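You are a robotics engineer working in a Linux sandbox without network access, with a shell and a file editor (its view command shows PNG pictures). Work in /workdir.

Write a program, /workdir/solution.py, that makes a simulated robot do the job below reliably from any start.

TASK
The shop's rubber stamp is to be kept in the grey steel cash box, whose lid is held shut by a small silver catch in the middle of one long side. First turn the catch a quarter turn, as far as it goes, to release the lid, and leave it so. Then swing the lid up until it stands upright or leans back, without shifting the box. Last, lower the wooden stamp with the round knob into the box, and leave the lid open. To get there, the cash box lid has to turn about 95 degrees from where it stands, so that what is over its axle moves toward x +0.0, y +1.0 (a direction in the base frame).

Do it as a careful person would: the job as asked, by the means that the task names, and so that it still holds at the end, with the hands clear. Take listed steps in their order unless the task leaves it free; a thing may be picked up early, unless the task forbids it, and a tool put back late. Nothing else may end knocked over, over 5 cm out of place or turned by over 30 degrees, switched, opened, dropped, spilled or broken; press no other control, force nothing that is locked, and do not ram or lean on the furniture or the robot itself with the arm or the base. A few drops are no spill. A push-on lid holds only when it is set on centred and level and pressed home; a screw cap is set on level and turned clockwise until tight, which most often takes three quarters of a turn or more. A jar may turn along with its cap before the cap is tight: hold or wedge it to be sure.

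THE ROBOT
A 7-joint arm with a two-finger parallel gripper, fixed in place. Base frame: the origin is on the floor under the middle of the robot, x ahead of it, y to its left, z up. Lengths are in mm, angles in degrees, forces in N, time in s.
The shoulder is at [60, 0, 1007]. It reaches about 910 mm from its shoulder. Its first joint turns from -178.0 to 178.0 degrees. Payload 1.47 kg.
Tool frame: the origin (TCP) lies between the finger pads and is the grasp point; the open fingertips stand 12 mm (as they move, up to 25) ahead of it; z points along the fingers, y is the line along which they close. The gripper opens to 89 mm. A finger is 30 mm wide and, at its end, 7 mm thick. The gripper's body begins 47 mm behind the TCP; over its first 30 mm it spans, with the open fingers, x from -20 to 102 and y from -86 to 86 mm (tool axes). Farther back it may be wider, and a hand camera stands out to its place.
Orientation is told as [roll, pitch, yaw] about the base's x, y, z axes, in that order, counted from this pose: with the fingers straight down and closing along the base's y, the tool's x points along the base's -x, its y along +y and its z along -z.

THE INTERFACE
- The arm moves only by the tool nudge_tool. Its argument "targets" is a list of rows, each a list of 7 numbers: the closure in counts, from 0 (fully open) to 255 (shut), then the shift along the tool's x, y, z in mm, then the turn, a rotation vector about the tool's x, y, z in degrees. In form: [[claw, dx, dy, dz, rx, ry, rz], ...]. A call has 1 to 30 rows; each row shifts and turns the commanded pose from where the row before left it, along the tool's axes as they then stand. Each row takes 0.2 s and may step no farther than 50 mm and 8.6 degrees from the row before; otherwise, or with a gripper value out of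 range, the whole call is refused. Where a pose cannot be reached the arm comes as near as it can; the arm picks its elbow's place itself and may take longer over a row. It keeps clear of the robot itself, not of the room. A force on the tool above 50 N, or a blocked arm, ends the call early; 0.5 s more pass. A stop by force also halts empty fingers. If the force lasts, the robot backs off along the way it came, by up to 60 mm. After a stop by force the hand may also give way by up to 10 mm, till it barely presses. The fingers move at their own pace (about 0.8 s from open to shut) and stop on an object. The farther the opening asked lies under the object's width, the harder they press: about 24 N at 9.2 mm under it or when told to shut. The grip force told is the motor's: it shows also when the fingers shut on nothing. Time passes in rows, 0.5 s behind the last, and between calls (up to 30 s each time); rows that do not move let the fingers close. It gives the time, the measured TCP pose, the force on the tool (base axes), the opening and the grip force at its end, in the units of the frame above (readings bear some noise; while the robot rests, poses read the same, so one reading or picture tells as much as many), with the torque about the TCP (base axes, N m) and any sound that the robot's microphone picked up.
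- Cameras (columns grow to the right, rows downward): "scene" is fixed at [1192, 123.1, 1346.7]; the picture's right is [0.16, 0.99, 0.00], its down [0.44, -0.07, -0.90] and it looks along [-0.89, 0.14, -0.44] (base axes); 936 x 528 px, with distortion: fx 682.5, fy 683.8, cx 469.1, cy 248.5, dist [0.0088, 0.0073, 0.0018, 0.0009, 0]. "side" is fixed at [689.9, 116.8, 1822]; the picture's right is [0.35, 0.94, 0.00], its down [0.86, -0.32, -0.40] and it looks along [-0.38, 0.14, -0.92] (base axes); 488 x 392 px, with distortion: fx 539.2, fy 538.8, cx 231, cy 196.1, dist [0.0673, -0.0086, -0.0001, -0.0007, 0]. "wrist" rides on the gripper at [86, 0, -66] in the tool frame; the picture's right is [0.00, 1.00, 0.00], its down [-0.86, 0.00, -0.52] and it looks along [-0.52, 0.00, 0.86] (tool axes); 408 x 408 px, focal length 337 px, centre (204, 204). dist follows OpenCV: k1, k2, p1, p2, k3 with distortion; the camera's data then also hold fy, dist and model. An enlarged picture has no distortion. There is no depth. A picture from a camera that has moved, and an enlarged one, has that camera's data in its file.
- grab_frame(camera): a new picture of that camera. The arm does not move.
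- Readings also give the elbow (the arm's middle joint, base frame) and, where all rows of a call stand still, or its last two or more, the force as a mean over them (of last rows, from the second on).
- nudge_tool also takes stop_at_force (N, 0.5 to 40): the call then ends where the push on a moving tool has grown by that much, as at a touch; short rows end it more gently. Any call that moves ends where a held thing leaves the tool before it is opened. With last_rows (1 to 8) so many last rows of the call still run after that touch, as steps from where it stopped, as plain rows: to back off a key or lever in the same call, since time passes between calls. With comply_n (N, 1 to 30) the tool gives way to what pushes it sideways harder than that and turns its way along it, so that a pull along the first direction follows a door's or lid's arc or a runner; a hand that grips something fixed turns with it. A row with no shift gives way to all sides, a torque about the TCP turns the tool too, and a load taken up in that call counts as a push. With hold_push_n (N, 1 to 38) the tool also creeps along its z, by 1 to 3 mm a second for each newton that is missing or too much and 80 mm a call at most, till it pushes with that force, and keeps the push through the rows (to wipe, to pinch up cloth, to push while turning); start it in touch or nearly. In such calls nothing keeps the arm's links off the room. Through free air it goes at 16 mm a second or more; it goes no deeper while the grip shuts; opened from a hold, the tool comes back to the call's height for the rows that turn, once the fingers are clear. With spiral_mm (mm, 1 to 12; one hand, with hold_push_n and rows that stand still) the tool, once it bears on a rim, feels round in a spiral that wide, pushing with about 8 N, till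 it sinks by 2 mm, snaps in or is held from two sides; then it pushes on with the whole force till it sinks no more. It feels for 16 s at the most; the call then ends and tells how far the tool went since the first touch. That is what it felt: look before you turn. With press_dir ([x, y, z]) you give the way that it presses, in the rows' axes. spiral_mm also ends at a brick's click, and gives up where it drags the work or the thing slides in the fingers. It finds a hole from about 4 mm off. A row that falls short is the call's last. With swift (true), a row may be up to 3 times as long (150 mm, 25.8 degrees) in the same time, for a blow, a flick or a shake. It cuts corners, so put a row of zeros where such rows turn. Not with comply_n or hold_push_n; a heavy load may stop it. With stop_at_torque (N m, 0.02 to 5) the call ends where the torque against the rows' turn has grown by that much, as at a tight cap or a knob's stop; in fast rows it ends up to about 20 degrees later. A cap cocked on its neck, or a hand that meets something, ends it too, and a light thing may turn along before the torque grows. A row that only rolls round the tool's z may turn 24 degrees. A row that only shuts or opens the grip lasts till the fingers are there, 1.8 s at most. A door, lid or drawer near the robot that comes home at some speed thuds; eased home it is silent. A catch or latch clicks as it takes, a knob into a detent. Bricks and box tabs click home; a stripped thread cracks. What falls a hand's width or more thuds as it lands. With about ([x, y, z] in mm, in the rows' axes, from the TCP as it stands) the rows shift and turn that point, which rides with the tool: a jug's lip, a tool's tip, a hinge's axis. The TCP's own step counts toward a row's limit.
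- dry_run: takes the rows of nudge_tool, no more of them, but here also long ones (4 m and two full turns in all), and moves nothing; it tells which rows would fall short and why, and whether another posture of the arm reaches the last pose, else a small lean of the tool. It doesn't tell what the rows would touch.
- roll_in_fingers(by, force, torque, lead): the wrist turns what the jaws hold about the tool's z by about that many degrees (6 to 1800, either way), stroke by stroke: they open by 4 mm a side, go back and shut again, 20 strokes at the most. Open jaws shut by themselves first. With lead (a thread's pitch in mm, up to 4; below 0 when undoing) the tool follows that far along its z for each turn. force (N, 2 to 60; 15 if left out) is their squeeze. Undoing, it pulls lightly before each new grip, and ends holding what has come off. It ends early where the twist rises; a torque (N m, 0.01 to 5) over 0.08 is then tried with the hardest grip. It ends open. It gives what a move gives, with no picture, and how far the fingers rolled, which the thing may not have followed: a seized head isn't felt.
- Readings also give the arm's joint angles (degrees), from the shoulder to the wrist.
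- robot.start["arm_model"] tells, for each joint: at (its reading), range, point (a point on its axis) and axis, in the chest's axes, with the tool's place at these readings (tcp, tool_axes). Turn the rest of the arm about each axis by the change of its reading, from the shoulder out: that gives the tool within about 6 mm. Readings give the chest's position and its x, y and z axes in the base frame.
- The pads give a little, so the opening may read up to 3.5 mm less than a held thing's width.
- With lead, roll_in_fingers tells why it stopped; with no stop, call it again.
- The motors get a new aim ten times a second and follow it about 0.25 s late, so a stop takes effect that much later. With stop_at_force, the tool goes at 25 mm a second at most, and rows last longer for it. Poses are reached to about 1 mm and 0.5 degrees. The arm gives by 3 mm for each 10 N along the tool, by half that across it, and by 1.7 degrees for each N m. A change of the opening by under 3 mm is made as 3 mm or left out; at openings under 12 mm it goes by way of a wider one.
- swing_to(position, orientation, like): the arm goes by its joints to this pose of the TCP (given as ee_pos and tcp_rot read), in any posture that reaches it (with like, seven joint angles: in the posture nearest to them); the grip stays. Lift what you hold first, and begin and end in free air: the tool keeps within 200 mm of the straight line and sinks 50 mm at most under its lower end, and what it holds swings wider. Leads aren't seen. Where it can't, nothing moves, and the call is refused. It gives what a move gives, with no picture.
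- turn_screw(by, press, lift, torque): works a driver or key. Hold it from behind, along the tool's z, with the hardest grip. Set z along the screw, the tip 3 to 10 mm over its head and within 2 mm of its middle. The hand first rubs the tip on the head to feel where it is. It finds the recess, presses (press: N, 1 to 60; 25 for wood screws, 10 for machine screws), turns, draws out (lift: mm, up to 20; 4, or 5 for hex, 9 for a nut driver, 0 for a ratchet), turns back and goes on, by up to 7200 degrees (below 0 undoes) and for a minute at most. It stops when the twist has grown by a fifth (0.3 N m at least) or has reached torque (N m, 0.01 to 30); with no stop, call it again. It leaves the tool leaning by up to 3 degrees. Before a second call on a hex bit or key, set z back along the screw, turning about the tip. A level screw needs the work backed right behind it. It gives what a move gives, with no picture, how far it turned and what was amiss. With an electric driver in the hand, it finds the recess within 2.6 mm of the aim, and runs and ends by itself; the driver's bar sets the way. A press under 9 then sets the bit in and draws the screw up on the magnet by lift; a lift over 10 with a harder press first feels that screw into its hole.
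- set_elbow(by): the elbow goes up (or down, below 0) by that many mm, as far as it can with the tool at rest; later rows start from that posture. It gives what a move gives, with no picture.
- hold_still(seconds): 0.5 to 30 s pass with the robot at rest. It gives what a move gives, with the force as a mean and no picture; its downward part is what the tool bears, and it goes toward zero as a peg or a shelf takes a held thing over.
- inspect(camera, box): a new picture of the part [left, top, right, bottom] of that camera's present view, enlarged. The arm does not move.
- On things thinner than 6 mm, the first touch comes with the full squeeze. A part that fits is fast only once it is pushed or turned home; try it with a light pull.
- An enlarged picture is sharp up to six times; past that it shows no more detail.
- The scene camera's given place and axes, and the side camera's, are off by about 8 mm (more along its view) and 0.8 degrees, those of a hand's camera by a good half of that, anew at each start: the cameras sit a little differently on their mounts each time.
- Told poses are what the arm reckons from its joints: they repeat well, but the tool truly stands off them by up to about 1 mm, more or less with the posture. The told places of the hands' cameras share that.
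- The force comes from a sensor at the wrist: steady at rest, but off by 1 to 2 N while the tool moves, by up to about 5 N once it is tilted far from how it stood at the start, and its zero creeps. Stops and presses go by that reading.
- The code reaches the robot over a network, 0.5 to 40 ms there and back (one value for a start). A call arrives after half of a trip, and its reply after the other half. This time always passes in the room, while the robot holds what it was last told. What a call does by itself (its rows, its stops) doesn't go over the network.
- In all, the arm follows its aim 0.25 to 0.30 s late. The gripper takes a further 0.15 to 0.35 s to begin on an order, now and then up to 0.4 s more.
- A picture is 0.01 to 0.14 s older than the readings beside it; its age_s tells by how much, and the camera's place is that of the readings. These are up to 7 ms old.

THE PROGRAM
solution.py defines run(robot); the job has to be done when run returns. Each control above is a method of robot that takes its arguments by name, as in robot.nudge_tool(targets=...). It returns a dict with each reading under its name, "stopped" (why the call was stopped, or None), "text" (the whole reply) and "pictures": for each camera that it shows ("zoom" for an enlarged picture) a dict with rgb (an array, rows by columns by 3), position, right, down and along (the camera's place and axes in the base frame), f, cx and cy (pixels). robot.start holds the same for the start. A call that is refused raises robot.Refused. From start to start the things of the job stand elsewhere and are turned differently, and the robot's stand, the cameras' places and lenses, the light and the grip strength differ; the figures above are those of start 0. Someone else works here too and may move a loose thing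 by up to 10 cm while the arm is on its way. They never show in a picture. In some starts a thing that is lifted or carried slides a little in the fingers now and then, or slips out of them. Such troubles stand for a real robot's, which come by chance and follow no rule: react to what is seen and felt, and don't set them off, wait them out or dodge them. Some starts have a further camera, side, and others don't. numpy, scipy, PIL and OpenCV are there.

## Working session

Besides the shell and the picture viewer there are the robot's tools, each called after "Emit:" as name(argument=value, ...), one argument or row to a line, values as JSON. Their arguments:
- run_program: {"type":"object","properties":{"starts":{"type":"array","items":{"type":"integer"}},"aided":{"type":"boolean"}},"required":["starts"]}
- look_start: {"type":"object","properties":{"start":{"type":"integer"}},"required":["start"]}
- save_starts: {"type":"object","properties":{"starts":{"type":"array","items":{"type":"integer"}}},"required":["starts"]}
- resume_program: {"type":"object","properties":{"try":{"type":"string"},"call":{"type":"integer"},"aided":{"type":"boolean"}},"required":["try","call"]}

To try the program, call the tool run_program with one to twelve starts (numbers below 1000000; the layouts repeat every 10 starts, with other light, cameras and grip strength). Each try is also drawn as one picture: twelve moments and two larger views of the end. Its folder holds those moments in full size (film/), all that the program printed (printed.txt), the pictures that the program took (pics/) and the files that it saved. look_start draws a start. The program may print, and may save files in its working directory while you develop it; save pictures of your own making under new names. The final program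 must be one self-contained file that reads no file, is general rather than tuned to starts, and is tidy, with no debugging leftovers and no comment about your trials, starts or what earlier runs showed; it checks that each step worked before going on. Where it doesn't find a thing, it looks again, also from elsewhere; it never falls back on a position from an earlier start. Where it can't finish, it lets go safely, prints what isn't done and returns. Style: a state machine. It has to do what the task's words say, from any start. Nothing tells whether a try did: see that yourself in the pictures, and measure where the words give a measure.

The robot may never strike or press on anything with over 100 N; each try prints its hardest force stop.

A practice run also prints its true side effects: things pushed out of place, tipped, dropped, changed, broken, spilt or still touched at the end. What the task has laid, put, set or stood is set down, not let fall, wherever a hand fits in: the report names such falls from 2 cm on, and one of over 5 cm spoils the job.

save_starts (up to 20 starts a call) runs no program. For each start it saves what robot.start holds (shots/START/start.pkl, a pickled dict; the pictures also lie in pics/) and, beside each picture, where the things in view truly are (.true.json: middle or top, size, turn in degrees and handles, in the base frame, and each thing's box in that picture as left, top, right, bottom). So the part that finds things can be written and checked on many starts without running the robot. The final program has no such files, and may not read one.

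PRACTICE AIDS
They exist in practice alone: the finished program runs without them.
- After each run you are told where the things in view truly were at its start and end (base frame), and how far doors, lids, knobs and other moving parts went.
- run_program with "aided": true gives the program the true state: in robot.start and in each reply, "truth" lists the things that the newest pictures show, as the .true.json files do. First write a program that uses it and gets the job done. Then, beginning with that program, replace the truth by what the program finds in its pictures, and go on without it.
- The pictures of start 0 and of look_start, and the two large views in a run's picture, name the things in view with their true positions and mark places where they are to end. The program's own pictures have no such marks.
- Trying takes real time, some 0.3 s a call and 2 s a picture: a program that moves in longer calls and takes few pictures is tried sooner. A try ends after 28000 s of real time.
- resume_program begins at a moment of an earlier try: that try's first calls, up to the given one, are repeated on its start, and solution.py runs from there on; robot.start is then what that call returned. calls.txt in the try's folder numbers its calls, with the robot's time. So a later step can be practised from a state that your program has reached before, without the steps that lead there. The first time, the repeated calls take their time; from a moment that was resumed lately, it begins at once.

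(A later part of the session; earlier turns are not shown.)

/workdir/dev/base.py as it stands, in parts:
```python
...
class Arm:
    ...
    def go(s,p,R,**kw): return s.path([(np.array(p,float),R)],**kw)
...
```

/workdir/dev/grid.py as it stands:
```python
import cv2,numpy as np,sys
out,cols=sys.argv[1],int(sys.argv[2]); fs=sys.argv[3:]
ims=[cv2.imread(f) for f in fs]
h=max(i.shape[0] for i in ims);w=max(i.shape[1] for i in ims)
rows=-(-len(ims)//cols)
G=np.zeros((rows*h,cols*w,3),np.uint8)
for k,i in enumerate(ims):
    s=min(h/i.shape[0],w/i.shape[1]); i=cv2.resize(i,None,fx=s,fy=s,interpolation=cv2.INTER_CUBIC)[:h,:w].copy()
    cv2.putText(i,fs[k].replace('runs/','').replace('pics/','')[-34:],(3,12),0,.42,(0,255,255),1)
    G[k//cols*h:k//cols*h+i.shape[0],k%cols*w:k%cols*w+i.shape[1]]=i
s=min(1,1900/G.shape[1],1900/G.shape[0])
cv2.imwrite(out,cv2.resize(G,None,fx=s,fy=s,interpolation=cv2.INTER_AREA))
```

Emit:
run_program(
  starts=[0,7],
  aided=true,
)

```text
start 0: the program crashed; ended at 49 s after 34 calls; force stops 0; side effects: cash box lid is still touched; picture: runs/005_start0/film.png
truly, at the start (base frame, mm): cash box catch middle [563.0, 307.0, 844.0], turned to 0.0 degrees (shut 0.0, open 90.0); cash box lid middle [558.0, 397.0, 876.0], turned to -0.0 degrees (shut 0.0, open 105.0); souvenir stamp middle [339.0, 395.0, 839.0], turned 29.0 degrees
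truly, at the end (base frame, mm): cash box catch middle [569.0, 307.0, 833.0], turned to 90.0 degrees (shut 0.0, open 90.0); cash box lid middle [559.0, 506.0, 943.0], turned to 88.5 degrees (shut 0.0, open 105.0); souvenir stamp middle [339.0, 395.0, 839.0], turned 29.0 degrees; cash box top [561.0, 400.0, 804.0], turned 0.0 degrees; cash box middle [561.0, 401.0, 828.0], turned 0.0 degrees; ink pad lid middle [475.0, 612.0, 815.0], turned to -0.0 degrees (shut 0.0, open 120.0); ink pad middle [475.0, 615.0, 806.0], turned 0.0 degrees; coin middle [560.0, 700.0, 801.0], turned 0.0 degrees; coin middle [590.0, 712.0, 801.0], turned 0.0 degrees; bath start key middle [410.0, 785.0, 849.0], slid to -0.0 (shut 0.0, open 3.0); printer power switch middle [603.0, 818.0, 893.0], slid to 0.0 (shut 0.0, open 10.0); writing board middle [245.0, 620.0, 801.0], turned -4.0 degrees; bath timer dial middle [335.0, 786.0, 850.0], turned to 0.0 degrees (shut 0.0, open 180.0); parcel scale middle [815.0, 665.0, 809.0], turned 0.0 degrees; bath lid middle [370.0, 879.0, 917.0], turned to -0.0 degrees (shut 0.0, open 105.0); tester pen rest middle [265.0, 760.0, 806.0], turned 0.0 degrees
truly, parts that move: cash box catch turns from 0 (shut) to 90 (open) degrees: 0 at the start, 0 to 90 on the way, 90 at the end; cash box lid turns from 0 (shut) to 105 (open) degrees: -0 at the start, -0 to 88.5 on the way, 88.5 at the end; ink pad lid turns from 0 (shut) to 120 (open) degrees: -0 at the start, -0 to -0 on the way, -0 at the end; cupboard door turns from 0 (shut) to 108 (open) degrees: 0 at the start, 0 to 0 on the way, 0 at the end; bath start key slides from 0 (shut) to 3 (open) mm: -0 at the start, -0 to -0 on the way, -0 at the end; printer power switch slides from 0 (shut) to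 10 (open) mm: 0 at the start, 0 to 0 on the way, 0 at the end; bath timer dial turns from 0 (shut) to 180 (open) degrees: 0 at the start, 0 to 0 on the way, 0 at the end; bath lid turns from 0 (shut) to 105 (open) degrees: -0 at the start, -0 to -0 on the way, -0 at the end
8 q [22.2, 17.0, 19.4, 88.9, 10.6, 62.4, 36.2] el [177.0, 66.1, 1272.9] None {'mean force': [-1.49, -0.98, 2.42], "joints allow a turn about the tool's z of": [140.0, -240.0]}
   err [ 0.1  -1.22  1.19] [-0.2 -0.1  0.1]
    TRUTH [('catch', 90.0, [561.0, 310.0, 836.0]), ('lid', 69.7, [560.0, 486.0, 853.0]), ('stamp', None, [339.0, 395.0, 839.0]), ('', None, [561.0, 401.0, 828.0])]
  t 47.9 [503.0, 476.6, 1052.4] [-4.1, 0.1, -179.9] F [-0.5, 0.0, 3.1] T [0.05, 0.1, 0.01] w 6.1 23.4 q [38.1, 38.9, 16.0, 49.7, -7.5, 89.3, 50.2] el [227.0, 149.1, 1203.0] None {'mean force': [-0.43, 0.23, 3.26], "joints allow a turn about the tool's z of": [130.0, -240.0]}
   err [ 0.   -1.57  1.46] [ 0.1 -0.1  0.1]
    TRUTH [('catch', 90.0, [561.0, 310.0, 836.0]), ('lid', 85.7, [560.0, 486.0, 853.0]), ('stamp', None, [339.0, 395.0, 839.0]), ('', None, [561.0, 401.0, 828.0])]
  t 48.8 [503.1, 486.5, 1052.5] [-0.9, -0.1, -179.9] F [-0.1, 0.1, 4.6] T [0.03, 0.14, 0.03] w 6.1 24.0 q [44.5, 52.5, 12.5, 24.5, -9.5, 102.8, 49.8] el [239.8, 192.9, 1145.1] None {'out of reach, approached as far as the arm can': 'row 2 (row 2: the arm is stretched; short by 3.0 mm and 1.0 degrees)', "joints allow a turn about the tool's z of": [130.0, -230.0]}
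    TRUTH [('catch', 90.0, [561.0, 310.0, 836.0]), ('lid', 88.4, [560.0, 486.0, 853.0]), ('stamp', None, [339.0, 395.0, 839.0]), ('', None, [561.0, 401.0, 828.0])]
  t 49.5 [503.1, 486.7, 1052.5] [-0.9, 0.0, -179.9] F [1.3, 0.5, 4.4] T [0.09, 0.15, 0.08] w 6.1 23.6 q [44.5, 52.5, 12.5, 24.6, -9.5, 102.8, 49.9] el [239.8, 192.9, 1145.1] None {'out of reach, approached as far as the arm can': 'row 1 (row 1: the arm is stretched; short by 17.0 mm and 4.0 degrees)', "joints allow a turn about the tool's z of": [130.0, -230.0]}
    TRUTH [('catch', 90.0, [561.0, 310.0, 836.0]), ('lid', 88.5, [560.0, 486.0, 853.0]), ('stamp', None, [339.0, 395.0, 839.0]), ('', None, [561.0, 401.0, 828.0])]
Traceback (most recent call last):
  File "solution.py", line 78, in run
    a.zoom('scene',W(0,50,130),200)
    ~~~~~~^^^^^^^^^^^^^^^^^^^^^^^^^
  File "solution.py", line 47, in zoom
    print([(t['name'],t.get('now'),t.get('pivot',t['centre'])) for t in o.get('truth',[])])
                                                 ~^^^^^^^^^^
KeyError: 'centre'

start 7: the program crashed; ended at 45 s after 34 calls; force stops 0; side effects: cash box lid is still touched; picture: runs/005_start7/film.png
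truly, at the start (base frame, mm): cash box catch middle [468.0, 368.0, 844.0], turned to 0.0 degrees (shut 0.0, open 90.0); cash box lid middle [473.0, 458.0, 876.0], turned to -0.0 degrees (shut 0.0, open 105.0); souvenir stamp middle [219.0, 460.0, 839.0], turned -17.0 degrees
truly, at the end (base frame, mm): cash box catch middle [473.0, 367.0, 833.0], turned to 90.0 degrees (shut 0.0, open 90.0); cash box lid middle [486.0, 565.0, 943.0], turned to 88.1 degrees (shut 0.0, open 105.0); souvenir stamp middle [219.0, 460.0, 839.0], turned -17.0 degrees; cash box top [476.0, 460.0, 804.0], turned -6.0 degrees; cash box middle [476.0, 462.0, 828.0], turned -6.0 degrees; ink pad lid middle [425.0, 662.0, 815.0], turned to -0.0 degrees (shut 0.0, open 120.0); ink pad middle [425.0, 665.0, 806.0], turned 0.0 degrees; coin middle [510.0, 750.0, 801.0], turned 0.0 degrees; coin middle [540.0, 762.0, 801.0], turned 0.0 degrees; bath start key middle [360.0, 835.0, 849.0], slid to -0.0 (shut 0.0, open 3.0); writing board middle [195.0, 670.0, 801.0], turned -4.0 degrees; printer power switch middle [553.0, 868.0, 893.0], slid to 0.0 (shut 0.0, open 10.0); bath timer dial middle [285.0, 836.0, 850.0], turned to 0.0 degrees (shut 0.0, open 180.0); bath lid middle [320.0, 929.0, 917.0], turned to -0.0 degrees (shut 0.0, open 105.0); tester pen rest middle [215.0, 810.0, 806.0], turned 0.0 degrees; ultrasonic bath middle [320.0, 906.0, 856.0], turned 0.0 degrees
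truly, parts that move: cash box catch turns from 0 (shut) to 90 (open) degrees: 0 at the start, 0 to 90 on the way, 90 at the end; cash box lid turns from 0 (shut) to 105 (open) degrees: -0 at the start, -0 to 88.1 on the way, 88.1 at the end; ink pad lid turns from 0 (shut) to 120 (open) degrees: -0 at the start, -0 to -0 on the way, -0 at the end; cupboard door turns from 0 (shut) to 108 (open) degrees: 0 at the start, 0 to 0 on the way, 0 at the end; bath start key slides from 0 (shut) to 3 (open) mm: -0 at the start, -0 to -0 on the way, -0 at the end; bath timer dial turns from 0 (shut) to 180 (open) degrees: 0 at the start, 0 to 0 on the way, 0 at the end; printer power switch slides from 0 (shut) to 10 (open) mm: 0 at the start, 0 to 0 on the way, 0 at the end; bath lid turns from 0 (shut) to 105 (open) degrees: -0 at the start, -0 to -0 on the way, -0 at the end
7.3, 47.0, 95.0, -3.0, 55.5, 61.2] el [173.1, 58.0, 1276.2] None {'mean force': [0.42, 0.14, -1.65], "joints allow a turn about the tool's z of": [120.0, -270.0]}
   err [-0.38 -0.68  0.39] [ 0.12  0.19 -0.04]
    TRUTH [('catch', 90.0, [464.0, 371.0, 836.0]), ('lid', 70.1, [485.0, 546.0, 853.0]), ('stamp', None, [219.0, 460.0, 839.0]), ('', None, [475.0, 462.0, 828.0])]
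  t 43.6 [427.2, 544.6, 1051.2] [-4.0, -0.4, 173.6] F [-0.6, 0.4, -2.0] T [-0.06, 0.09, -0.23] w 6.0 27.7 q [38.9, 43.8, 36.7, 46.3, -22.9, 91.9, 71.1] el [222.1, 170.9, 1188.9] None {'mean force': [0.02, 0.16, -1.81], "joints allow a turn about the tool's z of": [110.0, -250.0]}
   err [-0.38 -0.98  0.26] [0.05 0.4  0.16]
    TRUTH [('catch', 90.0, [465.0, 371.0, 836.0]), ('lid', 86.2, [484.0, 546.0, 853.0]), ('stamp', None, [219.0, 460.0, 839.0]), ('', None, [475.0, 462.0, 828.0])]
  t 44.6 [428.6, 551.1, 1051.4] [-1.8, -0.3, 173.6] F [3.2, 0.6, -1.5] T [0.03, 0.12, -0.02] w 6.0 28.0 q [48.7, 54.4, 32.2, 23.8, -25.6, 103.2, 68.2] el [213.1, 217.1, 1142.0] None {'out of reach, approached as far as the arm can': 'row 2 (row 2: the arm is stretched; short by 7.0 mm and 2.0 degrees)', "joints allow a turn about the tool's z of": [110.0, -240.0]}
    TRUTH [('catch', 90.0, [466.0, 371.0, 836.0]), ('lid', 88.1, [485.0, 546.0, 853.0]), ('stamp', None, [219.0, 460.0, 839.0]), ('', None, [476.0, 462.0, 828.0])]
  t 45.4 [428.6, 551.2, 1051.4] [-1.8, -0.3, 173.6] F [2.8, 0.4, -1.5] T [-0.03, 0.09, -0.03] w 6.0 27.4 q [49.3, 55.0, 31.9, 22.3, -25.7, 103.8, 67.9] el [212.1, 219.0, 1137.9] None {'out of reach, approached as far as the arm can': 'row 1 (row 1: the arm is stretched; short by 18.0 mm and 5.0 degrees)', "joints allow a turn about the tool's z of": [110.0, -240.0]}
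    TRUTH [('catch', 90.0, [466.0, 371.0, 836.0]), ('lid', 88.1, [485.0, 546.0, 853.0]), ('stamp', None, [219.0, 460.0, 839.0]), ('', None, [476.0, 462.0, 828.0])]
Traceback (most recent call last):
  File "solution.py", line 78, in run
    a.zoom('scene',W(0,50,130),200)
    ~~~~~~^^^^^^^^^^^^^^^^^^^^^^^^^
  File "solution.py", line 47, in zoom
    print([(t['name'],t.get('now'),t.get('pivot',t['centre'])) for t in o.get('truth',[])])
                                                 ~^^^^^^^^^^
KeyError: 'centre'
```

```bash
cd /workdir; for r in 0 7; do sed -E "s/ el \[[^]]*\]//; s/\"joints allow.*//; s/ F \[[^]]*\]//; s/\('stamp[^)]*\), //" runs/005_start$r/printed.txt | grep -v '^\[(' | grep -v '^   err'| cut -c1-220 | head -38; done;  python3 dev/grid.py dev/g.png 3 runs/005_start*/pics/*zoom.png
```

```text
  t 0.0 [391.3, -20.3, 1212.7] [-0.1, 0.0, 0.0] T [0.0, 0.0, 0.0] w 88.9 0.2 q [-99.2, -49.6, 42.6, 92.8, 37.3, 121.8, 133.5] None {}
  t 6.1 [560.1, 130.0, 900.0] [-0.1, 80.1, -90.0] T [0.07, 0.0, 0.08] w 88.9 0.0 q [-16.5, 31.7, 4.4, 111.3, 72.4, 88.0, -143.4] None {}
  t 8.4 [559.9, 249.7, 835.8] [-41.2, 90.0, -131.2] T [0.11, 0.0, 0.1] w 20.9 0.1 q [-10.5, 45.9, 12.7, 108.6, 84.5, 82.5, -153.3] None {
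  t 10.7 [560.5, 278.7, 836.2] [-53.2, 90.0, -143.1] T [0.13, -0.01, 0.14] w 20.9 0.2 q [-8.4, 46.3, 14.4, 108.2, 86.8, 80.0, -153.4] None {
  t 13.0 [560.2, 278.8, 836.2] [-50.2, 90.0, -140.2] T [0.09, 0.02, 0.14] w 6.1 23.8 q [-8.4, 46.3, 14.4, 108.2, 86.8, 80.0, -153.4] None {'mean force': [0.03, 1.37, -0.54], 
    TRUTH [('catch', -0.0, [560.0, 310.0, 836.0]), ('lid', -0.0, [560.0, 486.0, 853.0]), ('', None, [560.0, 401.0, 828.0])]
  t 14.7 [560.4, 278.8, 836.2] [-89.9, 75.0, -179.8] T [0.09, -0.02, 0.09] w 6.1 23.6 q [-8.4, 46.4, 14.4, 108.1, 86.7, 80.1, -138.4] None {'mean force': [-0.25, 1.01, 2.15], 
    TRUTH [('catch', 14.9, [560.0, 310.0, 836.0]), ('lid', -0.0, [560.0, 486.0, 853.0]), ('', None, [560.0, 401.0, 828.0])]
  t 16.4 [560.4, 278.8, 836.2] [-90.1, 60.1, 180.0] T [0.14, -0.01, 0.11] w 6.1 24.2 q [-7.3, 46.3, 13.1, 108.1, 87.4, 80.8, -123.6] None {'mean force': [-0.81, 1.23, 2.23], 
    TRUTH [('catch', 29.9, [560.0, 310.0, 836.0]), ('lid', -0.0, [560.0, 486.0, 853.0]), ('', None, [560.0, 401.0, 828.0])]
  t 18.9 [560.6, 278.8, 836.0] [-90.1, 30.2, -180.0] T [0.11, -0.02, 0.12] w 6.1 23.6 q [-7.4, 46.3, 13.1, 108.0, 87.4, 80.8, -93.7] None {'mean force': [-0.76, 1.39, 2.36], 
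    TRUTH [('catch', 59.8, [560.0, 310.0, 836.0]), ('lid', -0.0, [560.0, 486.0, 853.0]), ('', None, [560.0, 401.0, 828.0])]
  t 21.0 [560.6, 278.8, 836.0] [-89.9, 10.1, -179.9] T [0.11, 0.01, 0.11] w 6.1 24.1 q [-7.3, 46.2, 13.2, 108.1, 87.3, 80.7, -73.5] None {'mean force': [0.5, 1.74, -0.52], 
    TRUTH [('catch', 79.9, [560.0, 310.0, 836.0]), ('lid', -0.0, [560.0, 486.0, 853.0]), ('', None, [560.0, 401.0, 828.0])]
  t 22.3 [560.6, 278.8, 835.9] [-89.9, 4.1, -179.9] T [0.12, -0.02, 0.06] w 6.1 23.1 q [-7.4, 46.2, 13.2, 108.1, 87.3, 80.6, -67.6] None {'mean force': [0.52, 1.35, -0.85], 
    TRUTH [('catch', 85.9, [560.0, 310.0, 836.0]), ('lid', -0.0, [560.0, 486.0, 853.0]), ('', None, [560.0, 401.0, 828.0])]
  t 23.4 [560.6, 278.8, 835.9] [-89.8, 0.0, -179.9] T [0.16, -0.01, 0.09] w 6.1 23.5 q [-7.3, 46.2, 13.2, 108.1, 87.3, 80.6, -63.5] None {'mean force': [0.69, 1.5, -0.75], 
    TRUTH [('catch', 89.9, [560.0, 310.0, 836.0]), ('lid', -0.0, [560.0, 486.0, 853.0]), ('', None, [560.0, 401.0, 828.0])]
  t 24.6 [560.7, 278.8, 836.0] [-89.8, -1.6, -179.9] T [0.09, -0.7, 0.0] w 6.8 24.7 q [-7.3, 46.2, 13.2, 108.1, 87.3, 80.6, -61.8] None {'mean force': [0.18, 1.49, -0.84], 
    TRUTH [('catch', 90.0, [560.0, 310.0, 836.0]), ('lid', -0.0, [560.0, 486.0, 853.0]), ('', None, [560.0, 401.0, 828.0])]
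  t 25.3 [560.7, 278.8, 835.9] [-90.0, -0.1, -179.9] T [0.12, -0.03, 0.12] w 6.1 23.1 q [-7.5, 46.4, 13.3, 108.0, 87.3, 80.7, -63.4] None {
  t 26.4 [560.7, 278.8, 835.8] [-90.0, -0.1, -179.9] T [0.11, -0.01, 0.09] w 20.9 0.0 q [-7.5, 46.4, 13.3, 108.0, 87.3, 80.7, -63.4] None {'mean force': [0.7, 1.47, -0.78], 
  t 27.9 [560.3, 249.9, 836.1] [-90.0, 0.0, 180.0] T [0.12, -0.01, 0.13] w 20.9 0.1 q [-9.8, 45.8, 11.8, 108.6, 84.9, 83.0, -63.3] None {
    TRUTH [('catch', 90.0, [560.0, 310.0, 836.0]), ('lid', -0.0, [560.0, 486.0, 853.0]), ('', None, [560.0, 401.0, 828.0])]
  t 29.0 [502.5, 250.1, 859.1] [-89.9, 0.0, 179.8] T [0.11, -0.01, 0.14] w 20.9 0.0 q [-11.5, 35.8, 12.9, 122.7, 86.4, 83.3, -67.5] None {
  t 32.3 [502.8, 287.5, 859.0] [-90.0, -0.1, 180.0] T [0.13, -0.01, 0.11] w 20.9 0.1 q [-8.5, 36.5, 15.3, 122.0, 90.2, 80.1, -67.7] None {
  t 33.8 [502.8, 287.4, 859.1] [-90.0, -0.1, 180.0] T [0.14, 0.0, 0.11] w 6.1 23.9 q [-8.5, 36.5, 15.3, 122.0, 90.2, 80.1, -67.7] None {'mean force': [0.74, 1.4, -0.87], 
    TRUTH [('catch', 90.0, [560.0, 310.0, 836.0]), ('lid', -0.0, [560.0, 486.0, 853.0]), ('', None, [560.0, 401.0, 828.0])]
  t 35.1 [502.8, 288.1, 872.4] [-85.8, 0.0, 179.9] T [0.05, 0.09, 0.08] w 6.1 23.8 q [-7.5, 31.3, 15.3, 123.9, 89.9, 76.6, -64.4] None {'mean force': [1.15, 2.73, -3.24], 
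    TRUTH [('catch', 90.0, [560.0, 310.0, 836.0]), ('lid', 3.8, [560.0, 486.0, 853.0]), ('', None, [560.0, 401.0, 828.0])]
  t 36.8 [502.8, 292.4, 899.2] [-78.0, 0.0, 179.9] T [0.1, 0.01, 0.06] w 6.1 23.9 q [-5.1, 22.3, 15.4, 126.0, 88.2, 70.0, -56.7] None {'mean force': [-0.77, 0.91, -2.6], 
    TRUTH [('catch', 90.0, [560.0, 310.0, 836.0]), ('lid', 11.6, [560.0, 486.0, 853.0]), ('', None, [560.0, 401.0, 828.0])]
  t 39.5 [503.3, 316.3, 957.6] [-59.9, 0.0, -180.0] T [-0.02, 0.03, 0.06] w 6.1 23.4 q [1.8, 8.5, 17.1, 124.1, 75.1, 55.5, -32.9] None {'mean force': [-1.39, -0.67, -2.25], 
    TRUTH [('catch', 90.0, [561.0, 310.0, 836.0]), ('lid', 29.9, [560.0, 486.0, 853.0]), ('', None, [561.0, 401.0, 828.0])]
  t 42.4 [503.2, 361.8, 1009.4] [-39.8, 0.1, 180.0] T [0.03, -0.1, 0.02] w 6.1 23.4 q [10.0, 6.0, 19.8, 113.2, 44.6, 48.8, 2.7] None {'mean force': [-2.16, -1.9, 0.53], 
    TRUTH [('catch', 90.0, [561.0, 310.0, 836.0]), ('lid', 49.8, [560.0, 486.0, 853.0]), ('', None, [561.0, 401.0, 828.0])]
  t 45.4 [503.1, 422.7, 1042.3] [-19.8, 0.1, -179.9] T [0.0, 0.09, -0.01] w 6.1 23.8 q [22.2, 17.0, 19.4, 88.9, 10.6, 62.4, 36.2] None {'mean force': [-1.49, -0.98, 2.42], 
    TRUTH [('catch', 90.0, [561.0, 310.0, 836.0]), ('lid', 69.7, [560.0, 486.0, 853.0]), ('', None, [561.0, 401.0, 828.0])]
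  t 0.0 [318.7, 32.9, 1244.7] [0.0, 0.0, 0.0] T [0.0, 0.0, 0.0] w 88.8 0.0 q [72.6, -40.7, -29.1, 95.4, -21.4, 119.7, -141.2] None {}
  t 2.9 [444.6, 192.9, 899.9] [1.4, 80.1, -95.3] T [0.19, 0.12, 0.2] w 88.8 0.0 q [-19.6, 11.3, 14.1, 143.3, 85.3, 78.2, -154.0] None {}
  t 4.7 [457.3, 312.9, 835.7] [-72.9, 89.6, -169.3] T [0.15, 0.11, 0.22] w 20.4 0.1 q [-9.9, 35.2, 21.3, 132.9, 101.3, 75.1, -168.8] None {
  t 6.8 [461.0, 342.8, 835.9] [-70.0, 89.6, -166.4] T [0.2, 0.12, 0.19] w 20.4 0.2 q [-7.1, 36.7, 23.2, 130.6, 104.8, 72.6, -169.1] None {
  t 8.9 [461.3, 341.4, 835.9] [-60.8, 89.7, -157.3] T [0.14, 0.07, 0.17] w 6.0 28.0 q [-7.2, 36.6, 23.1, 130.7, 104.8, 72.7, -169.2] None {'mean force': [1.21, -1.15, -0.35], 
    TRUTH [('catch', 0.3, [464.0, 372.0, 836.0]), ('lid', -0.0, [484.0, 546.0, 853.0]), ('', None, [475.0, 462.0, 828.0])]
  t 10.8 [461.2, 341.4, 835.9] [-89.3, 74.9, 174.1] T [0.04, 0.1, 0.22] w 6.0 27.5 q [-7.9, 36.7, 23.8, 130.8, 104.7, 72.2, -154.5] None {'mean force': [3.2, -0.88, -0.02], 
    TRUTH [('catch', 15.1, [464.0, 372.0, 836.0]), ('lid', -0.0, [484.0, 546.0, 853.0]), ('', None, [475.0, 462.0, 828.0])]
  t 12.5 [461.2, 341.4, 835.9] [-89.6, 59.7, 173.8] T [0.18, 0.07, 0.17] w 6.0 28.0 q [-8.6, 36.9, 24.6, 130.7, 104.5, 71.8, -139.4] None {'mean force': [3.17, -1.18, -0.01], 
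    TRUTH [('catch', 30.3, [464.0, 372.0, 836.0]), ('lid', -0.0, [484.0, 546.0, 853.0]), ('', None, [475.0, 462.0, 828.0])]
  t 15.1 [461.2, 341.4, 835.9] [-90.0, 29.7, 173.6] T [0.19, 0.11, 0.22] w 6.0 27.1 q [-11.2, 37.9, 27.2, 130.5, 103.4, 70.4, -109.6] None {'mean force': [0.85, -1.25, -0.25], 
    TRUTH [('catch', 60.4, [464.0, 372.0, 836.0]), ('lid', -0.0, [484.0, 546.0, 853.0]), ('', None, [475.0, 462.0, 828.0])]
  t 17.1 [461.2, 341.4, 836.0] [-89.9, 9.7, 173.6] T [0.18, 0.12, 0.24] w 6.0 27.5 q [-12.1, 38.1, 28.1, 130.5, 103.1, 69.8, -89.8] None {'mean force': [0.92, -1.19, -0.26], 
    TRUTH [('catch', 80.3, [464.0, 372.0, 836.0]), ('lid', -0.0, [484.0, 546.0, 853.0]), ('', None, [475.0, 462.0, 828.0])]
  t 18.5 [461.2, 341.4, 836.0] [-90.0, 3.8, 173.6] T [0.07, 0.11, 0.24] w 6.0 27.5 q [-12.3, 38.2, 28.3, 130.5, 103.0, 69.7, -83.9] None {'mean force': [0.95, -1.29, -0.18], 
    TRUTH [('catch', 86.2, [464.0, 372.0, 836.0]), ('lid', -0.0, [484.0, 546.0, 853.0]), ('', None, [475.0, 462.0, 828.0])]
  t 19.6 [461.2, 341.4, 836.0] [-89.9, 0.0, 173.6] T [0.2, 0.03, 0.2] w 6.0 27.3 q [-12.5, 38.2, 28.5, 130.5, 103.0, 69.5, -80.1] None {'mean force': [0.9, -1.27, -0.26], 
    TRUTH [('catch', 90.0, [464.0, 372.0, 836.0]), ('lid', -0.0, [484.0, 546.0, 853.0]), ('', None, [475.0, 462.0, 828.0])]
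  t 20.8 [461.3, 341.4, 836.1] [-89.7, -1.8, 173.6] T [0.02, -0.68, 0.23] w 6.8 27.7 q [-12.5, 38.1, 28.6, 130.5, 103.0, 69.3, -78.2] None {'mean force': [0.28, -1.24, -0.2], 
    TRUTH [('catch', 90.0, [464.0, 372.0, 836.0]), ('lid', -0.0, [484.0, 546.0, 853.0]), ('', None, [475.0, 462.0, 828.0])]
  t 21.7 [461.1, 341.4, 836.0] [-89.9, -0.1, 173.5] T [0.19, -0.01, 0.25] w 6.0 27.9 q [-12.4, 38.1, 28.5, 130.6, 103.1, 69.5, -80.0] None {
  t 22.9 [460.3, 341.9, 835.9] [-89.9, -0.1, 173.5] T [0.14, 0.12, 0.16] w 20.8 0.1 q [-12.4, 38.1, 28.6, 130.6, 103.2, 69.5, -80.1] None {'mean force': [0.62, -1.63, -0.18], 
  t 23.6 [457.1, 312.2, 836.3] [-89.8, -0.1, 173.5] T [0.21, 0.12, 0.3] w 20.8 0.1 q [-15.3, 36.4, 26.7, 133.0, 99.8, 72.0, -79.6] None {
    TRUTH [('catch', 90.0, [464.0, 372.0, 836.0]), ('lid', -0.0, [484.0, 546.0, 853.0]), ('', None, [475.0, 462.0, 828.0])]
  t 24.8 [401.1, 318.7, 859.1] [-89.8, -0.1, 173.5] T [0.17, 0.12, 0.26] w 20.8 0.0 q [-16.6, 27.2, 30.2, 144.4, 104.9, 73.8, -82.5] None {
  t 27.4 [405.0, 356.9, 859.5] [-89.9, -0.1, 173.6] T [0.17, 0.11, 0.22] w 20.8 0.1 q [-12.5, 29.7, 32.6, 141.1, 110.1, 70.7, -83.3] None {
  t 29.1 [405.0, 356.8, 859.0] [-89.8, 0.0, 173.6] T [0.1, 0.08, 0.16] w 6.0 27.7 q [-12.4, 29.7, 32.6, 141.1, 110.1, 70.7, -83.4] None {'mean force': [0.7, -1.2, -0.38], 
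    TRUTH [('catch', 90.0, [464.0, 371.0, 836.0]), ('lid', 0.0, [484.0, 546.0, 853.0]), ('', None, [475.0, 462.0, 828.0])]
  t 30.5 [405.0, 357.5, 872.9] [-86.0, 0.0, 173.6] T [0.05, 0.01, 0.25] w 6.0 28.2 q [-12.2, 23.1, 34.2, 142.7, 111.6, 67.1, -78.6] None {'mean force': [1.42, 0.12, -2.84], 
    TRUTH [('catch', 90.0, [464.0, 371.0, 836.0]), ('lid', 4.1, [484.0, 546.0, 853.0]), ('', None, [475.0, 462.0, 828.0])]
  t 32.3 [406.0, 361.5, 900.0] [-77.9, -0.1, 173.6] T [0.04, -0.05, 0.22] w 6.0 27.7 q [-10.7, 10.9, 37.1, 143.8, 112.0, 59.5, -67.0] None {'mean force': [0.74, -1.22, -2.4], 
    TRUTH [('catch', 90.0, [465.0, 371.0, 836.0]), ('lid', 12.1, [484.0, 546.0, 853.0]), ('', None, [475.0, 462.0, 828.0])]
  t 35.1 [408.5, 385.2, 957.4] [-60.2, -0.1, 173.5] T [0.01, -0.01, 0.42] w 6.0 28.1 q [-5.8, -4.9, 42.0, 138.2, 97.1, 42.2, -34.5] None {'mean force': [-1.62, -1.16, -2.02], 
    TRUTH [('catch', 90.0, [465.0, 371.0, 836.0]), ('lid', 30.2, [484.0, 546.0, 853.0]), ('', None, [475.0, 462.0, 828.0])]
  t 38.1 [413.8, 430.7, 1008.6] [-40.3, -0.2, 173.5] T [0.01, -0.01, 0.12] w 6.0 27.5 q [-5.3, -3.3, 49.6, 124.3, 50.6, 35.0, 14.7] None {'mean force': [-1.27, -0.07, -2.14], 
    TRUTH [('catch', 90.0, [464.0, 371.0, 836.0]), ('lid', 50.0, [485.0, 546.0, 853.0]), ('', None, [475.0, 462.0, 828.0])]
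  t 41.0 [421.0, 491.0, 1041.5] [-20.1, -0.2, 173.4] T [-0.02, -0.06, -0.21] w 6.0 27.1 q [9.6, 17.3, 47.0, 95.0, -3.0, 55.5, 61.2] None {'mean force': [0.42, 0.14, -1.65], 
    TRUTH [('catch', 90.0, [464.0, 371.0, 836.0]), ('lid', 70.1, [485.0, 546.0, 853.0]), ('', None, [475.0, 462.0, 828.0])]
```

View /workdir/dev/g.png

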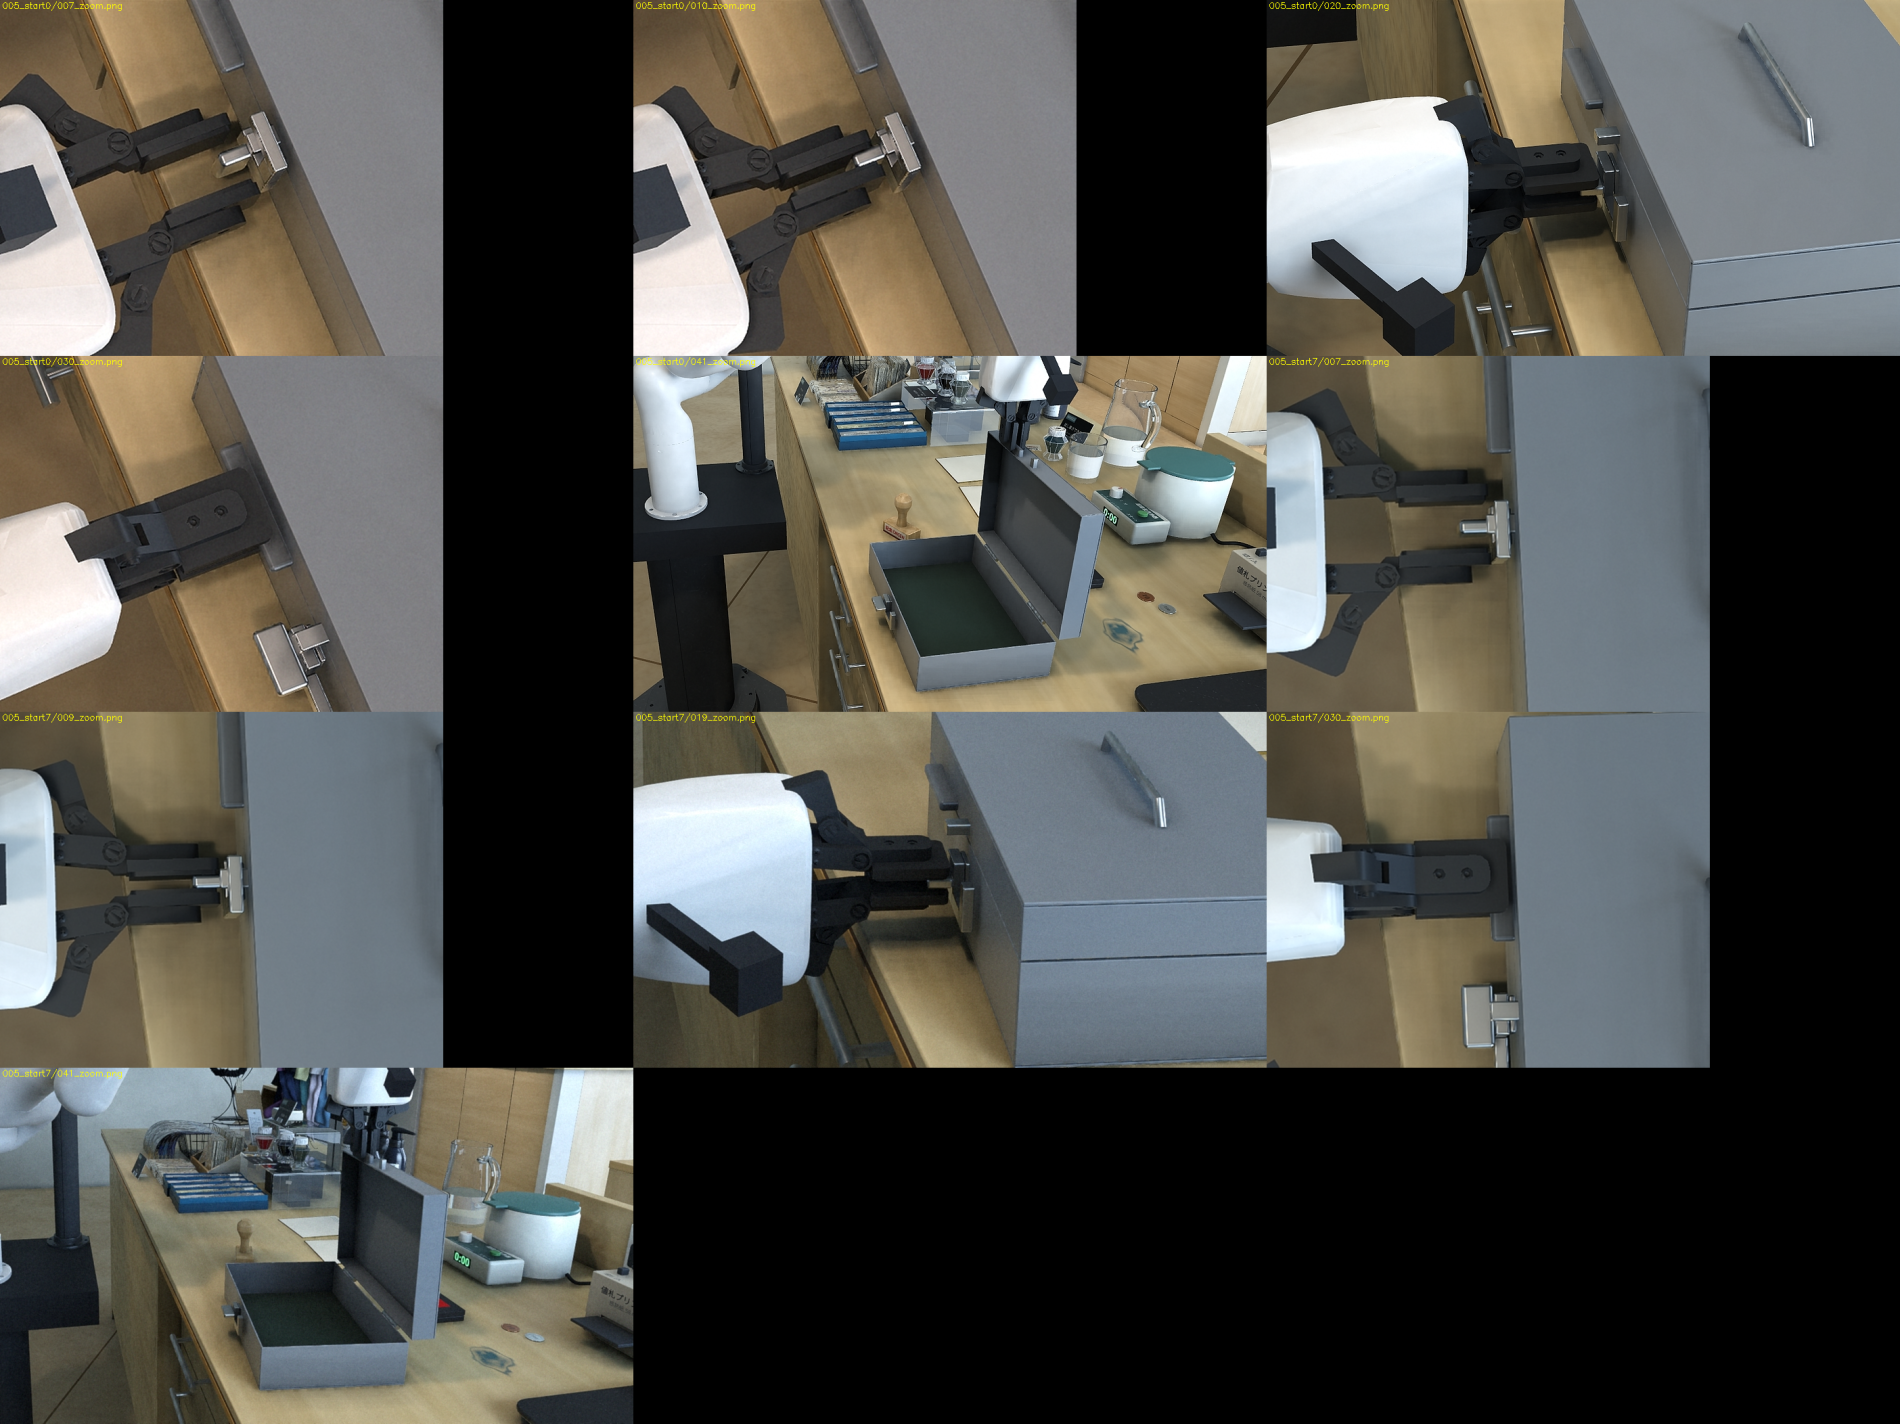

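```bash
cd /workdir; sed -i "s/t.get('pivot',t\['centre'\])/t.get('pivot',t.get('centre'))/" dev/base.py; tail -12 runs/005_start0/calls.txt; cat dev/base.py - > solution.py <<'E'
def run(robot):
    a=Arm(robot)
    def tr(): print('    TRUTH',[(t['name'][9:],t.get('now'),t.get('pivot',t.get('centre'))) for t in a.o.get('truth',[]) if 'cash' in t['name']])
    tr()
    print([t for t in robot.start['truth'] if 'cash' in t['name']])
    for c in (225,195,150,100):
        a.go(a.cp,a.cR,claw=c,tail=4);tr()
E
```

```text
23 32.3 s grab_frame
24 33.8 s nudge_tool
25 33.8 s inspect
26 35.1 s nudge_tool
27 36.8 s nudge_tool
28 39.5 s nudge_tool
29 42.4 s nudge_tool
30 45.4 s nudge_tool
31 47.9 s nudge_tool
32 48.8 s nudge_tool
33 49.5 s nudge_tool
34 49.5 s inspect
```

Emit:
resume_program(
  try="005_start0",
  call=32,
  aided=true,
)

```text
start 0: the program ran to its end; ended at 57 s after 4 calls; force stops 0; side effects: none; picture: runs/006_start0/film.png
truly, at the start (base frame, mm): cash box catch middle [563.0, 307.0, 844.0], turned to 0.0 degrees (shut 0.0, open 90.0); cash box lid middle [558.0, 397.0, 876.0], turned to -0.0 degrees (shut 0.0, open 105.0); souvenir stamp middle [339.0, 395.0, 839.0], turned 29.0 degrees
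truly, at the end (base frame, mm): cash box catch middle [569.0, 307.0, 833.0], turned to 90.0 degrees (shut 0.0, open 90.0); cash box lid middle [559.0, 530.0, 934.0], turned to 105.0 degrees (shut 0.0, open 105.0); souvenir stamp middle [339.0, 395.0, 839.0], turned 29.0 degrees; cash box top [561.0, 400.0, 804.0], turned 0.0 degrees; cash box middle [561.0, 401.0, 828.0], turned 0.0 degrees; ink pad lid middle [475.0, 612.0, 815.0], turned to -0.0 degrees (shut 0.0, open 120.0); ink pad middle [475.0, 615.0, 806.0], turned 0.0 degrees; coin middle [560.0, 700.0, 801.0], turned 0.0 degrees; coin middle [590.0, 712.0, 801.0], turned 0.0 degrees; bath start key middle [410.0, 785.0, 849.0], slid to -0.0 (shut 0.0, open 3.0); printer power switch middle [603.0, 818.0, 893.0], slid to 0.0 (shut 0.0, open 10.0); writing board middle [245.0, 620.0, 801.0], turned -4.0 degrees; bath timer dial middle [335.0, 786.0, 850.0], turned to 0.0 degrees (shut 0.0, open 180.0); parcel scale middle [815.0, 665.0, 809.0], turned 0.0 degrees; bath lid middle [370.0, 879.0, 917.0], turned to -0.0 degrees (shut 0.0, open 105.0); tester pen rest middle [265.0, 760.0, 806.0], turned 0.0 degrees
truly, parts that move: cash box catch turns from 0 (shut) to 90 (open) degrees: 0 at the start, 0 to 90 on the way, 90 at the end; cash box lid turns from 0 (shut) to 105 (open) degrees: -0 at the start, -0 to 105 on the way, 105 at the end; ink pad lid turns from 0 (shut) to 120 (open) degrees: -0 at the start, -0 to -0 on the way, -0 at the end; cupboard door turns from 0 (shut) to 108 (open) degrees: 0 at the start, 0 to 0 on the way, 0 at the end; bath start key slides from 0 (shut) to 3 (open) mm: -0 at the start, -0 to -0 on the way, -0 at the end; printer power switch slides from 0 (shut) to 10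 (open) mm: 0 at the start, 0 to 0 on the way, 0 at the end; bath timer dial turns from 0 (shut) to 180 (open) degrees: 0 at the start, 0 to 0 on the way, 0 at the end; bath lid turns from 0 (shut) to 105 (open) degrees: -0 at the start, -0 to -0 on the way, -0 at the end
  t 48.8 [503.0, 486.6, 1052.6] [-0.9, -0.1, -179.9] F [-0.1, 0.1, 4.6] T [0.03, 0.14, 0.03] w 6.1 23.6 q [44.5, 52.5, 12.5, 24.5, -9.5, 102.8, 49.8] el [240.0, 193.2, 1145.1] None {}
    TRUTH [('catch', 90.0, [561.0, 310.0, 836.0]), ('lid', 88.4, [560.0, 486.0, 853.0]), ('', None, [561.0, 401.0, 828.0])]
[{'name': 'cash box catch', 'centre': [569.0, 307.0, 833.0], 'handles': [[561.0, 300.0, 836.0]], 'moves': 'turns', 'axis': [0.0, 1.0, 0.0], 'pivot': [561.0, 310.0, 836.0], 'now': 90.0, 'shut_open': [0.0, 90.0]}, {'name': 'cash box lid', 'centre': [559.0, 506.0, 943.0], 'handles': [[503.0, 486.0, 1031.0]], 'moves': 'turns', 'axis': [-1.0, 0.0, 0.0], 'pivot': [560.0, 486.0, 853.0], 'now': 88.4, 'shut_open': [0.0, 105.0]}, {'name': 'cash box', 'centre': [561.0, 401.0, 828.0], 'size': [250.0, 176.0, 57.0], 'yaw': 0.0, 'tilt': 0, 'foot_top_z': [800.0, 856.0]}]
  t 51.1 [503.0, 486.9, 1052.5] [-0.9, 0.0, -179.9] F [-0.2, 0.3, -0.3] T [0.05, -0.01, 0.0] w 11.2 0.6 q [44.4, 52.3, 12.5, 24.9, -9.5, 102.6, 49.9] el [239.9, 192.0, 1146.0] None {'mean force': [-0.05, 0.29, 0.24]}
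   err [ 0.   0.3 -0.1] [ 0.  -0.1 -0. ]
    TRUTH [('catch', 90.0, [561.0, 310.0, 836.0]), ('lid', 89.3, [560.0, 486.0, 853.0]), ('', None, [561.0, 401.0, 828.0])]
  t 53.0 [503.1, 487.1, 1052.5] [-0.9, 0.0, -179.9] F [0.1, 0.5, 0.0] T [0.02, -0.01, 0.01] w 21.2 0.7 q [44.4, 52.3, 12.5, 24.9, -9.5, 102.6, 49.9] el [240.0, 191.9, 1145.1] None {'mean force': [0.0, 0.42, -0.08]}
   err [ 0.1  0.5 -0.1] [ 0.  -0.1 -0. ]
    TRUTH [('catch', 90.0, [561.0, 310.0, 836.0]), ('lid', 91.0, [560.0, 486.0, 853.0]), ('', None, [561.0, 401.0, 828.0])]
  t 55.1 [503.1, 487.1, 1052.4] [-0.9, 0.0, -179.9] F [-0.1, 0.6, -0.2] T [0.01, -0.02, 0.0] w 36.4 0.4 q [44.4, 52.3, 12.5, 24.9, -9.5, 102.6, 49.9] el [240.0, 191.9, 1145.1] None {'mean force': [-0.02, 0.47, -0.19]}
   err [ 0.1  0.5 -0.2] [ 0.  -0.1 -0. ]
    TRUTH [('catch', 90.0, [561.0, 310.0, 836.0]), ('lid', 93.5, [560.0, 486.0, 853.0]), ('', None, [561.0, 401.0, 828.0])]
  t 57.2 [503.1, 487.1, 1052.3] [-0.9, 0.0, -179.9] F [0.0, 0.0, 0.0] T [0.0, 0.01, 0.01] w 54.4 0.1 q [44.4, 52.3, 12.5, 24.9, -9.5, 102.6, 49.9] el [240.0, 191.9, 1145.1] None {'mean force': [-0.01, 0.06, 0.07]}
   err [ 0.1  0.5 -0.3] [ 0.  -0.1 -0. ]
    TRUTH [('catch', 90.0, [561.0, 310.0, 836.0]), ('lid', 105.0, [560.0, 486.0, 853.0]), ('', None, [561.0, 401.0, 828.0])]
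```

Emit:
resume_program(
  try="005_start0",
  call=29,
  aided=true,
)

```text
start 0: the program ran to its end; ended at 50 s after 4 calls; force stops 0; side effects: cash box lid is still touched; picture: runs/007_start0/film.png
truly, at the start (base frame, mm): cash box catch middle [563.0, 307.0, 844.0], turned to 0.0 degrees (shut 0.0, open 90.0); cash box lid middle [558.0, 397.0, 876.0], turned to -0.0 degrees (shut 0.0, open 105.0); souvenir stamp middle [339.0, 395.0, 839.0], turned 29.0 degrees
truly, at the end (base frame, mm): cash box catch middle [569.0, 307.0, 833.0], turned to 90.0 degrees (shut 0.0, open 90.0); cash box lid middle [559.0, 435.0, 929.0], turned to 42.0 degrees (shut 0.0, open 105.0); souvenir stamp middle [339.0, 395.0, 839.0], turned 29.0 degrees; cash box top [561.0, 400.0, 804.0], turned 0.0 degrees; cash box middle [561.0, 401.0, 828.0], turned 0.0 degrees; ink pad lid middle [475.0, 612.0, 815.0], turned to -0.0 degrees (shut 0.0, open 120.0); ink pad middle [475.0, 615.0, 806.0], turned 0.0 degrees; coin middle [560.0, 700.0, 801.0], turned 0.0 degrees; coin middle [590.0, 712.0, 801.0], turned 0.0 degrees; writing board middle [245.0, 620.0, 801.0], turned -4.0 degrees
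truly, parts that move: cash box catch turns from 0 (shut) to 90 (open) degrees: 0 at the start, 0 to 90 on the way, 90 at the end; cash box lid turns from 0 (shut) to 105 (open) degrees: -0 at the start, -0 to 49.8 on the way, 42 at the end; ink pad lid turns from 0 (shut) to 120 (open) degrees: -0 at the start, -0 to -0 on the way, -0 at the end; cupboard door turns from 0 (shut) to 108 (open) degrees: 0 at the start, 0 to 0 on the way, 0 at the end
  t 42.4 [503.2, 362.1, 1009.3] [-39.8, 0.1, 180.0] F [-2.2, -2.0, 0.7] T [0.03, -0.1, 0.02] w 6.1 24.0 q [10.0, 6.0, 19.8, 113.2, 44.6, 48.8, 2.7] el [135.1, 31.0, 1292.9] None {}
    TRUTH [('catch', 90.0, [561.0, 310.0, 836.0]), ('lid', 49.8, [560.0, 486.0, 853.0]), ('', None, [561.0, 401.0, 828.0])]
[{'name': 'cash box catch', 'centre': [569.0, 307.0, 833.0], 'handles': [[561.0, 300.0, 836.0]], 'moves': 'turns', 'axis': [0.0, 1.0, 0.0], 'pivot': [561.0, 310.0, 836.0], 'now': 90.0, 'shut_open': [0.0, 90.0]}, {'name': 'cash box lid', 'centre': [559.0, 446.0, 936.0], 'handles': [[504.0, 376.0, 992.0]], 'moves': 'turns', 'axis': [-1.0, 0.0, 0.0], 'pivot': [560.0, 486.0, 853.0], 'now': 49.8, 'shut_open': [0.0, 105.0]}, {'name': 'cash box', 'centre': [561.0, 401.0, 828.0], 'size': [250.0, 176.0, 57.0], 'yaw': 0.0, 'tilt': 0, 'foot_top_z': [800.0, 856.0]}]
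  t 44.4 [503.1, 361.8, 1008.0] [-39.8, 0.1, 180.0] F [0.0, -0.6, -1.5] T [0.01, 0.0, 0.02] w 11.2 0.7 q [10.0, 6.0, 19.8, 113.3, 44.6, 48.7, 2.6] el [135.1, 31.0, 1292.9] None {}
   err [-0.1 -0.3 -1.3] [0. 0. 0.]
    TRUTH [('catch', 90.0, [561.0, 310.0, 836.0]), ('lid', 48.7, [560.0, 486.0, 853.0]), ('', None, [561.0, 401.0, 828.0])]
  t 46.3 [503.1, 361.7, 1007.9] [-39.7, 0.2, 180.0] F [-0.3, -0.4, -1.6] T [0.03, -0.04, -0.01] w 21.2 0.9 q [10.0, 6.0, 19.7, 113.3, 44.6, 48.7, 2.6] el [135.1, 31.0, 1292.9] None {}
   err [-0.1 -0.4 -1.4] [-0.1 -0.1 -0. ]
    TRUTH [('catch', 90.0, [561.0, 310.0, 836.0]), ('lid', 47.0, [560.0, 486.0, 853.0]), ('', None, [561.0, 401.0, 828.0])]
  t 48.4 [503.1, 361.6, 1008.8] [-39.7, 0.1, -180.0] F [-0.2, -0.2, -1.5] T [0.0, 0.0, 0.0] w 36.7 0.1 q [10.0, 5.9, 19.7, 113.2, 44.5, 48.8, 2.7] el [135.1, 31.0, 1292.9] None {}
   err [-0.1 -0.5 -0.5] [-0.1  0.  -0. ]
    TRUTH [('catch', 90.0, [561.0, 310.0, 836.0]), ('lid', 44.7, [560.0, 486.0, 853.0]), ('', None, [561.0, 401.0, 828.0])]
  t 50.5 [503.5, 361.9, 1008.5] [-39.7, 0.1, -180.0] F [-0.2, -0.6, -1.8] T [0.03, -0.01, 0.0] w 54.0 0.6 q [10.0, 6.0, 19.7, 113.2, 44.4, 48.8, 2.7] el [135.9, 31.0, 1292.8] None {}
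   err [ 0.3 -0.2 -0.8] [-0.1  0.  -0. ]
    TRUTH [('catch', 90.0, [561.0, 310.0, 836.0]), ('lid', 42.0, [560.0, 486.0, 853.0]), ('', None, [561.0, 401.0, 828.0])]
```

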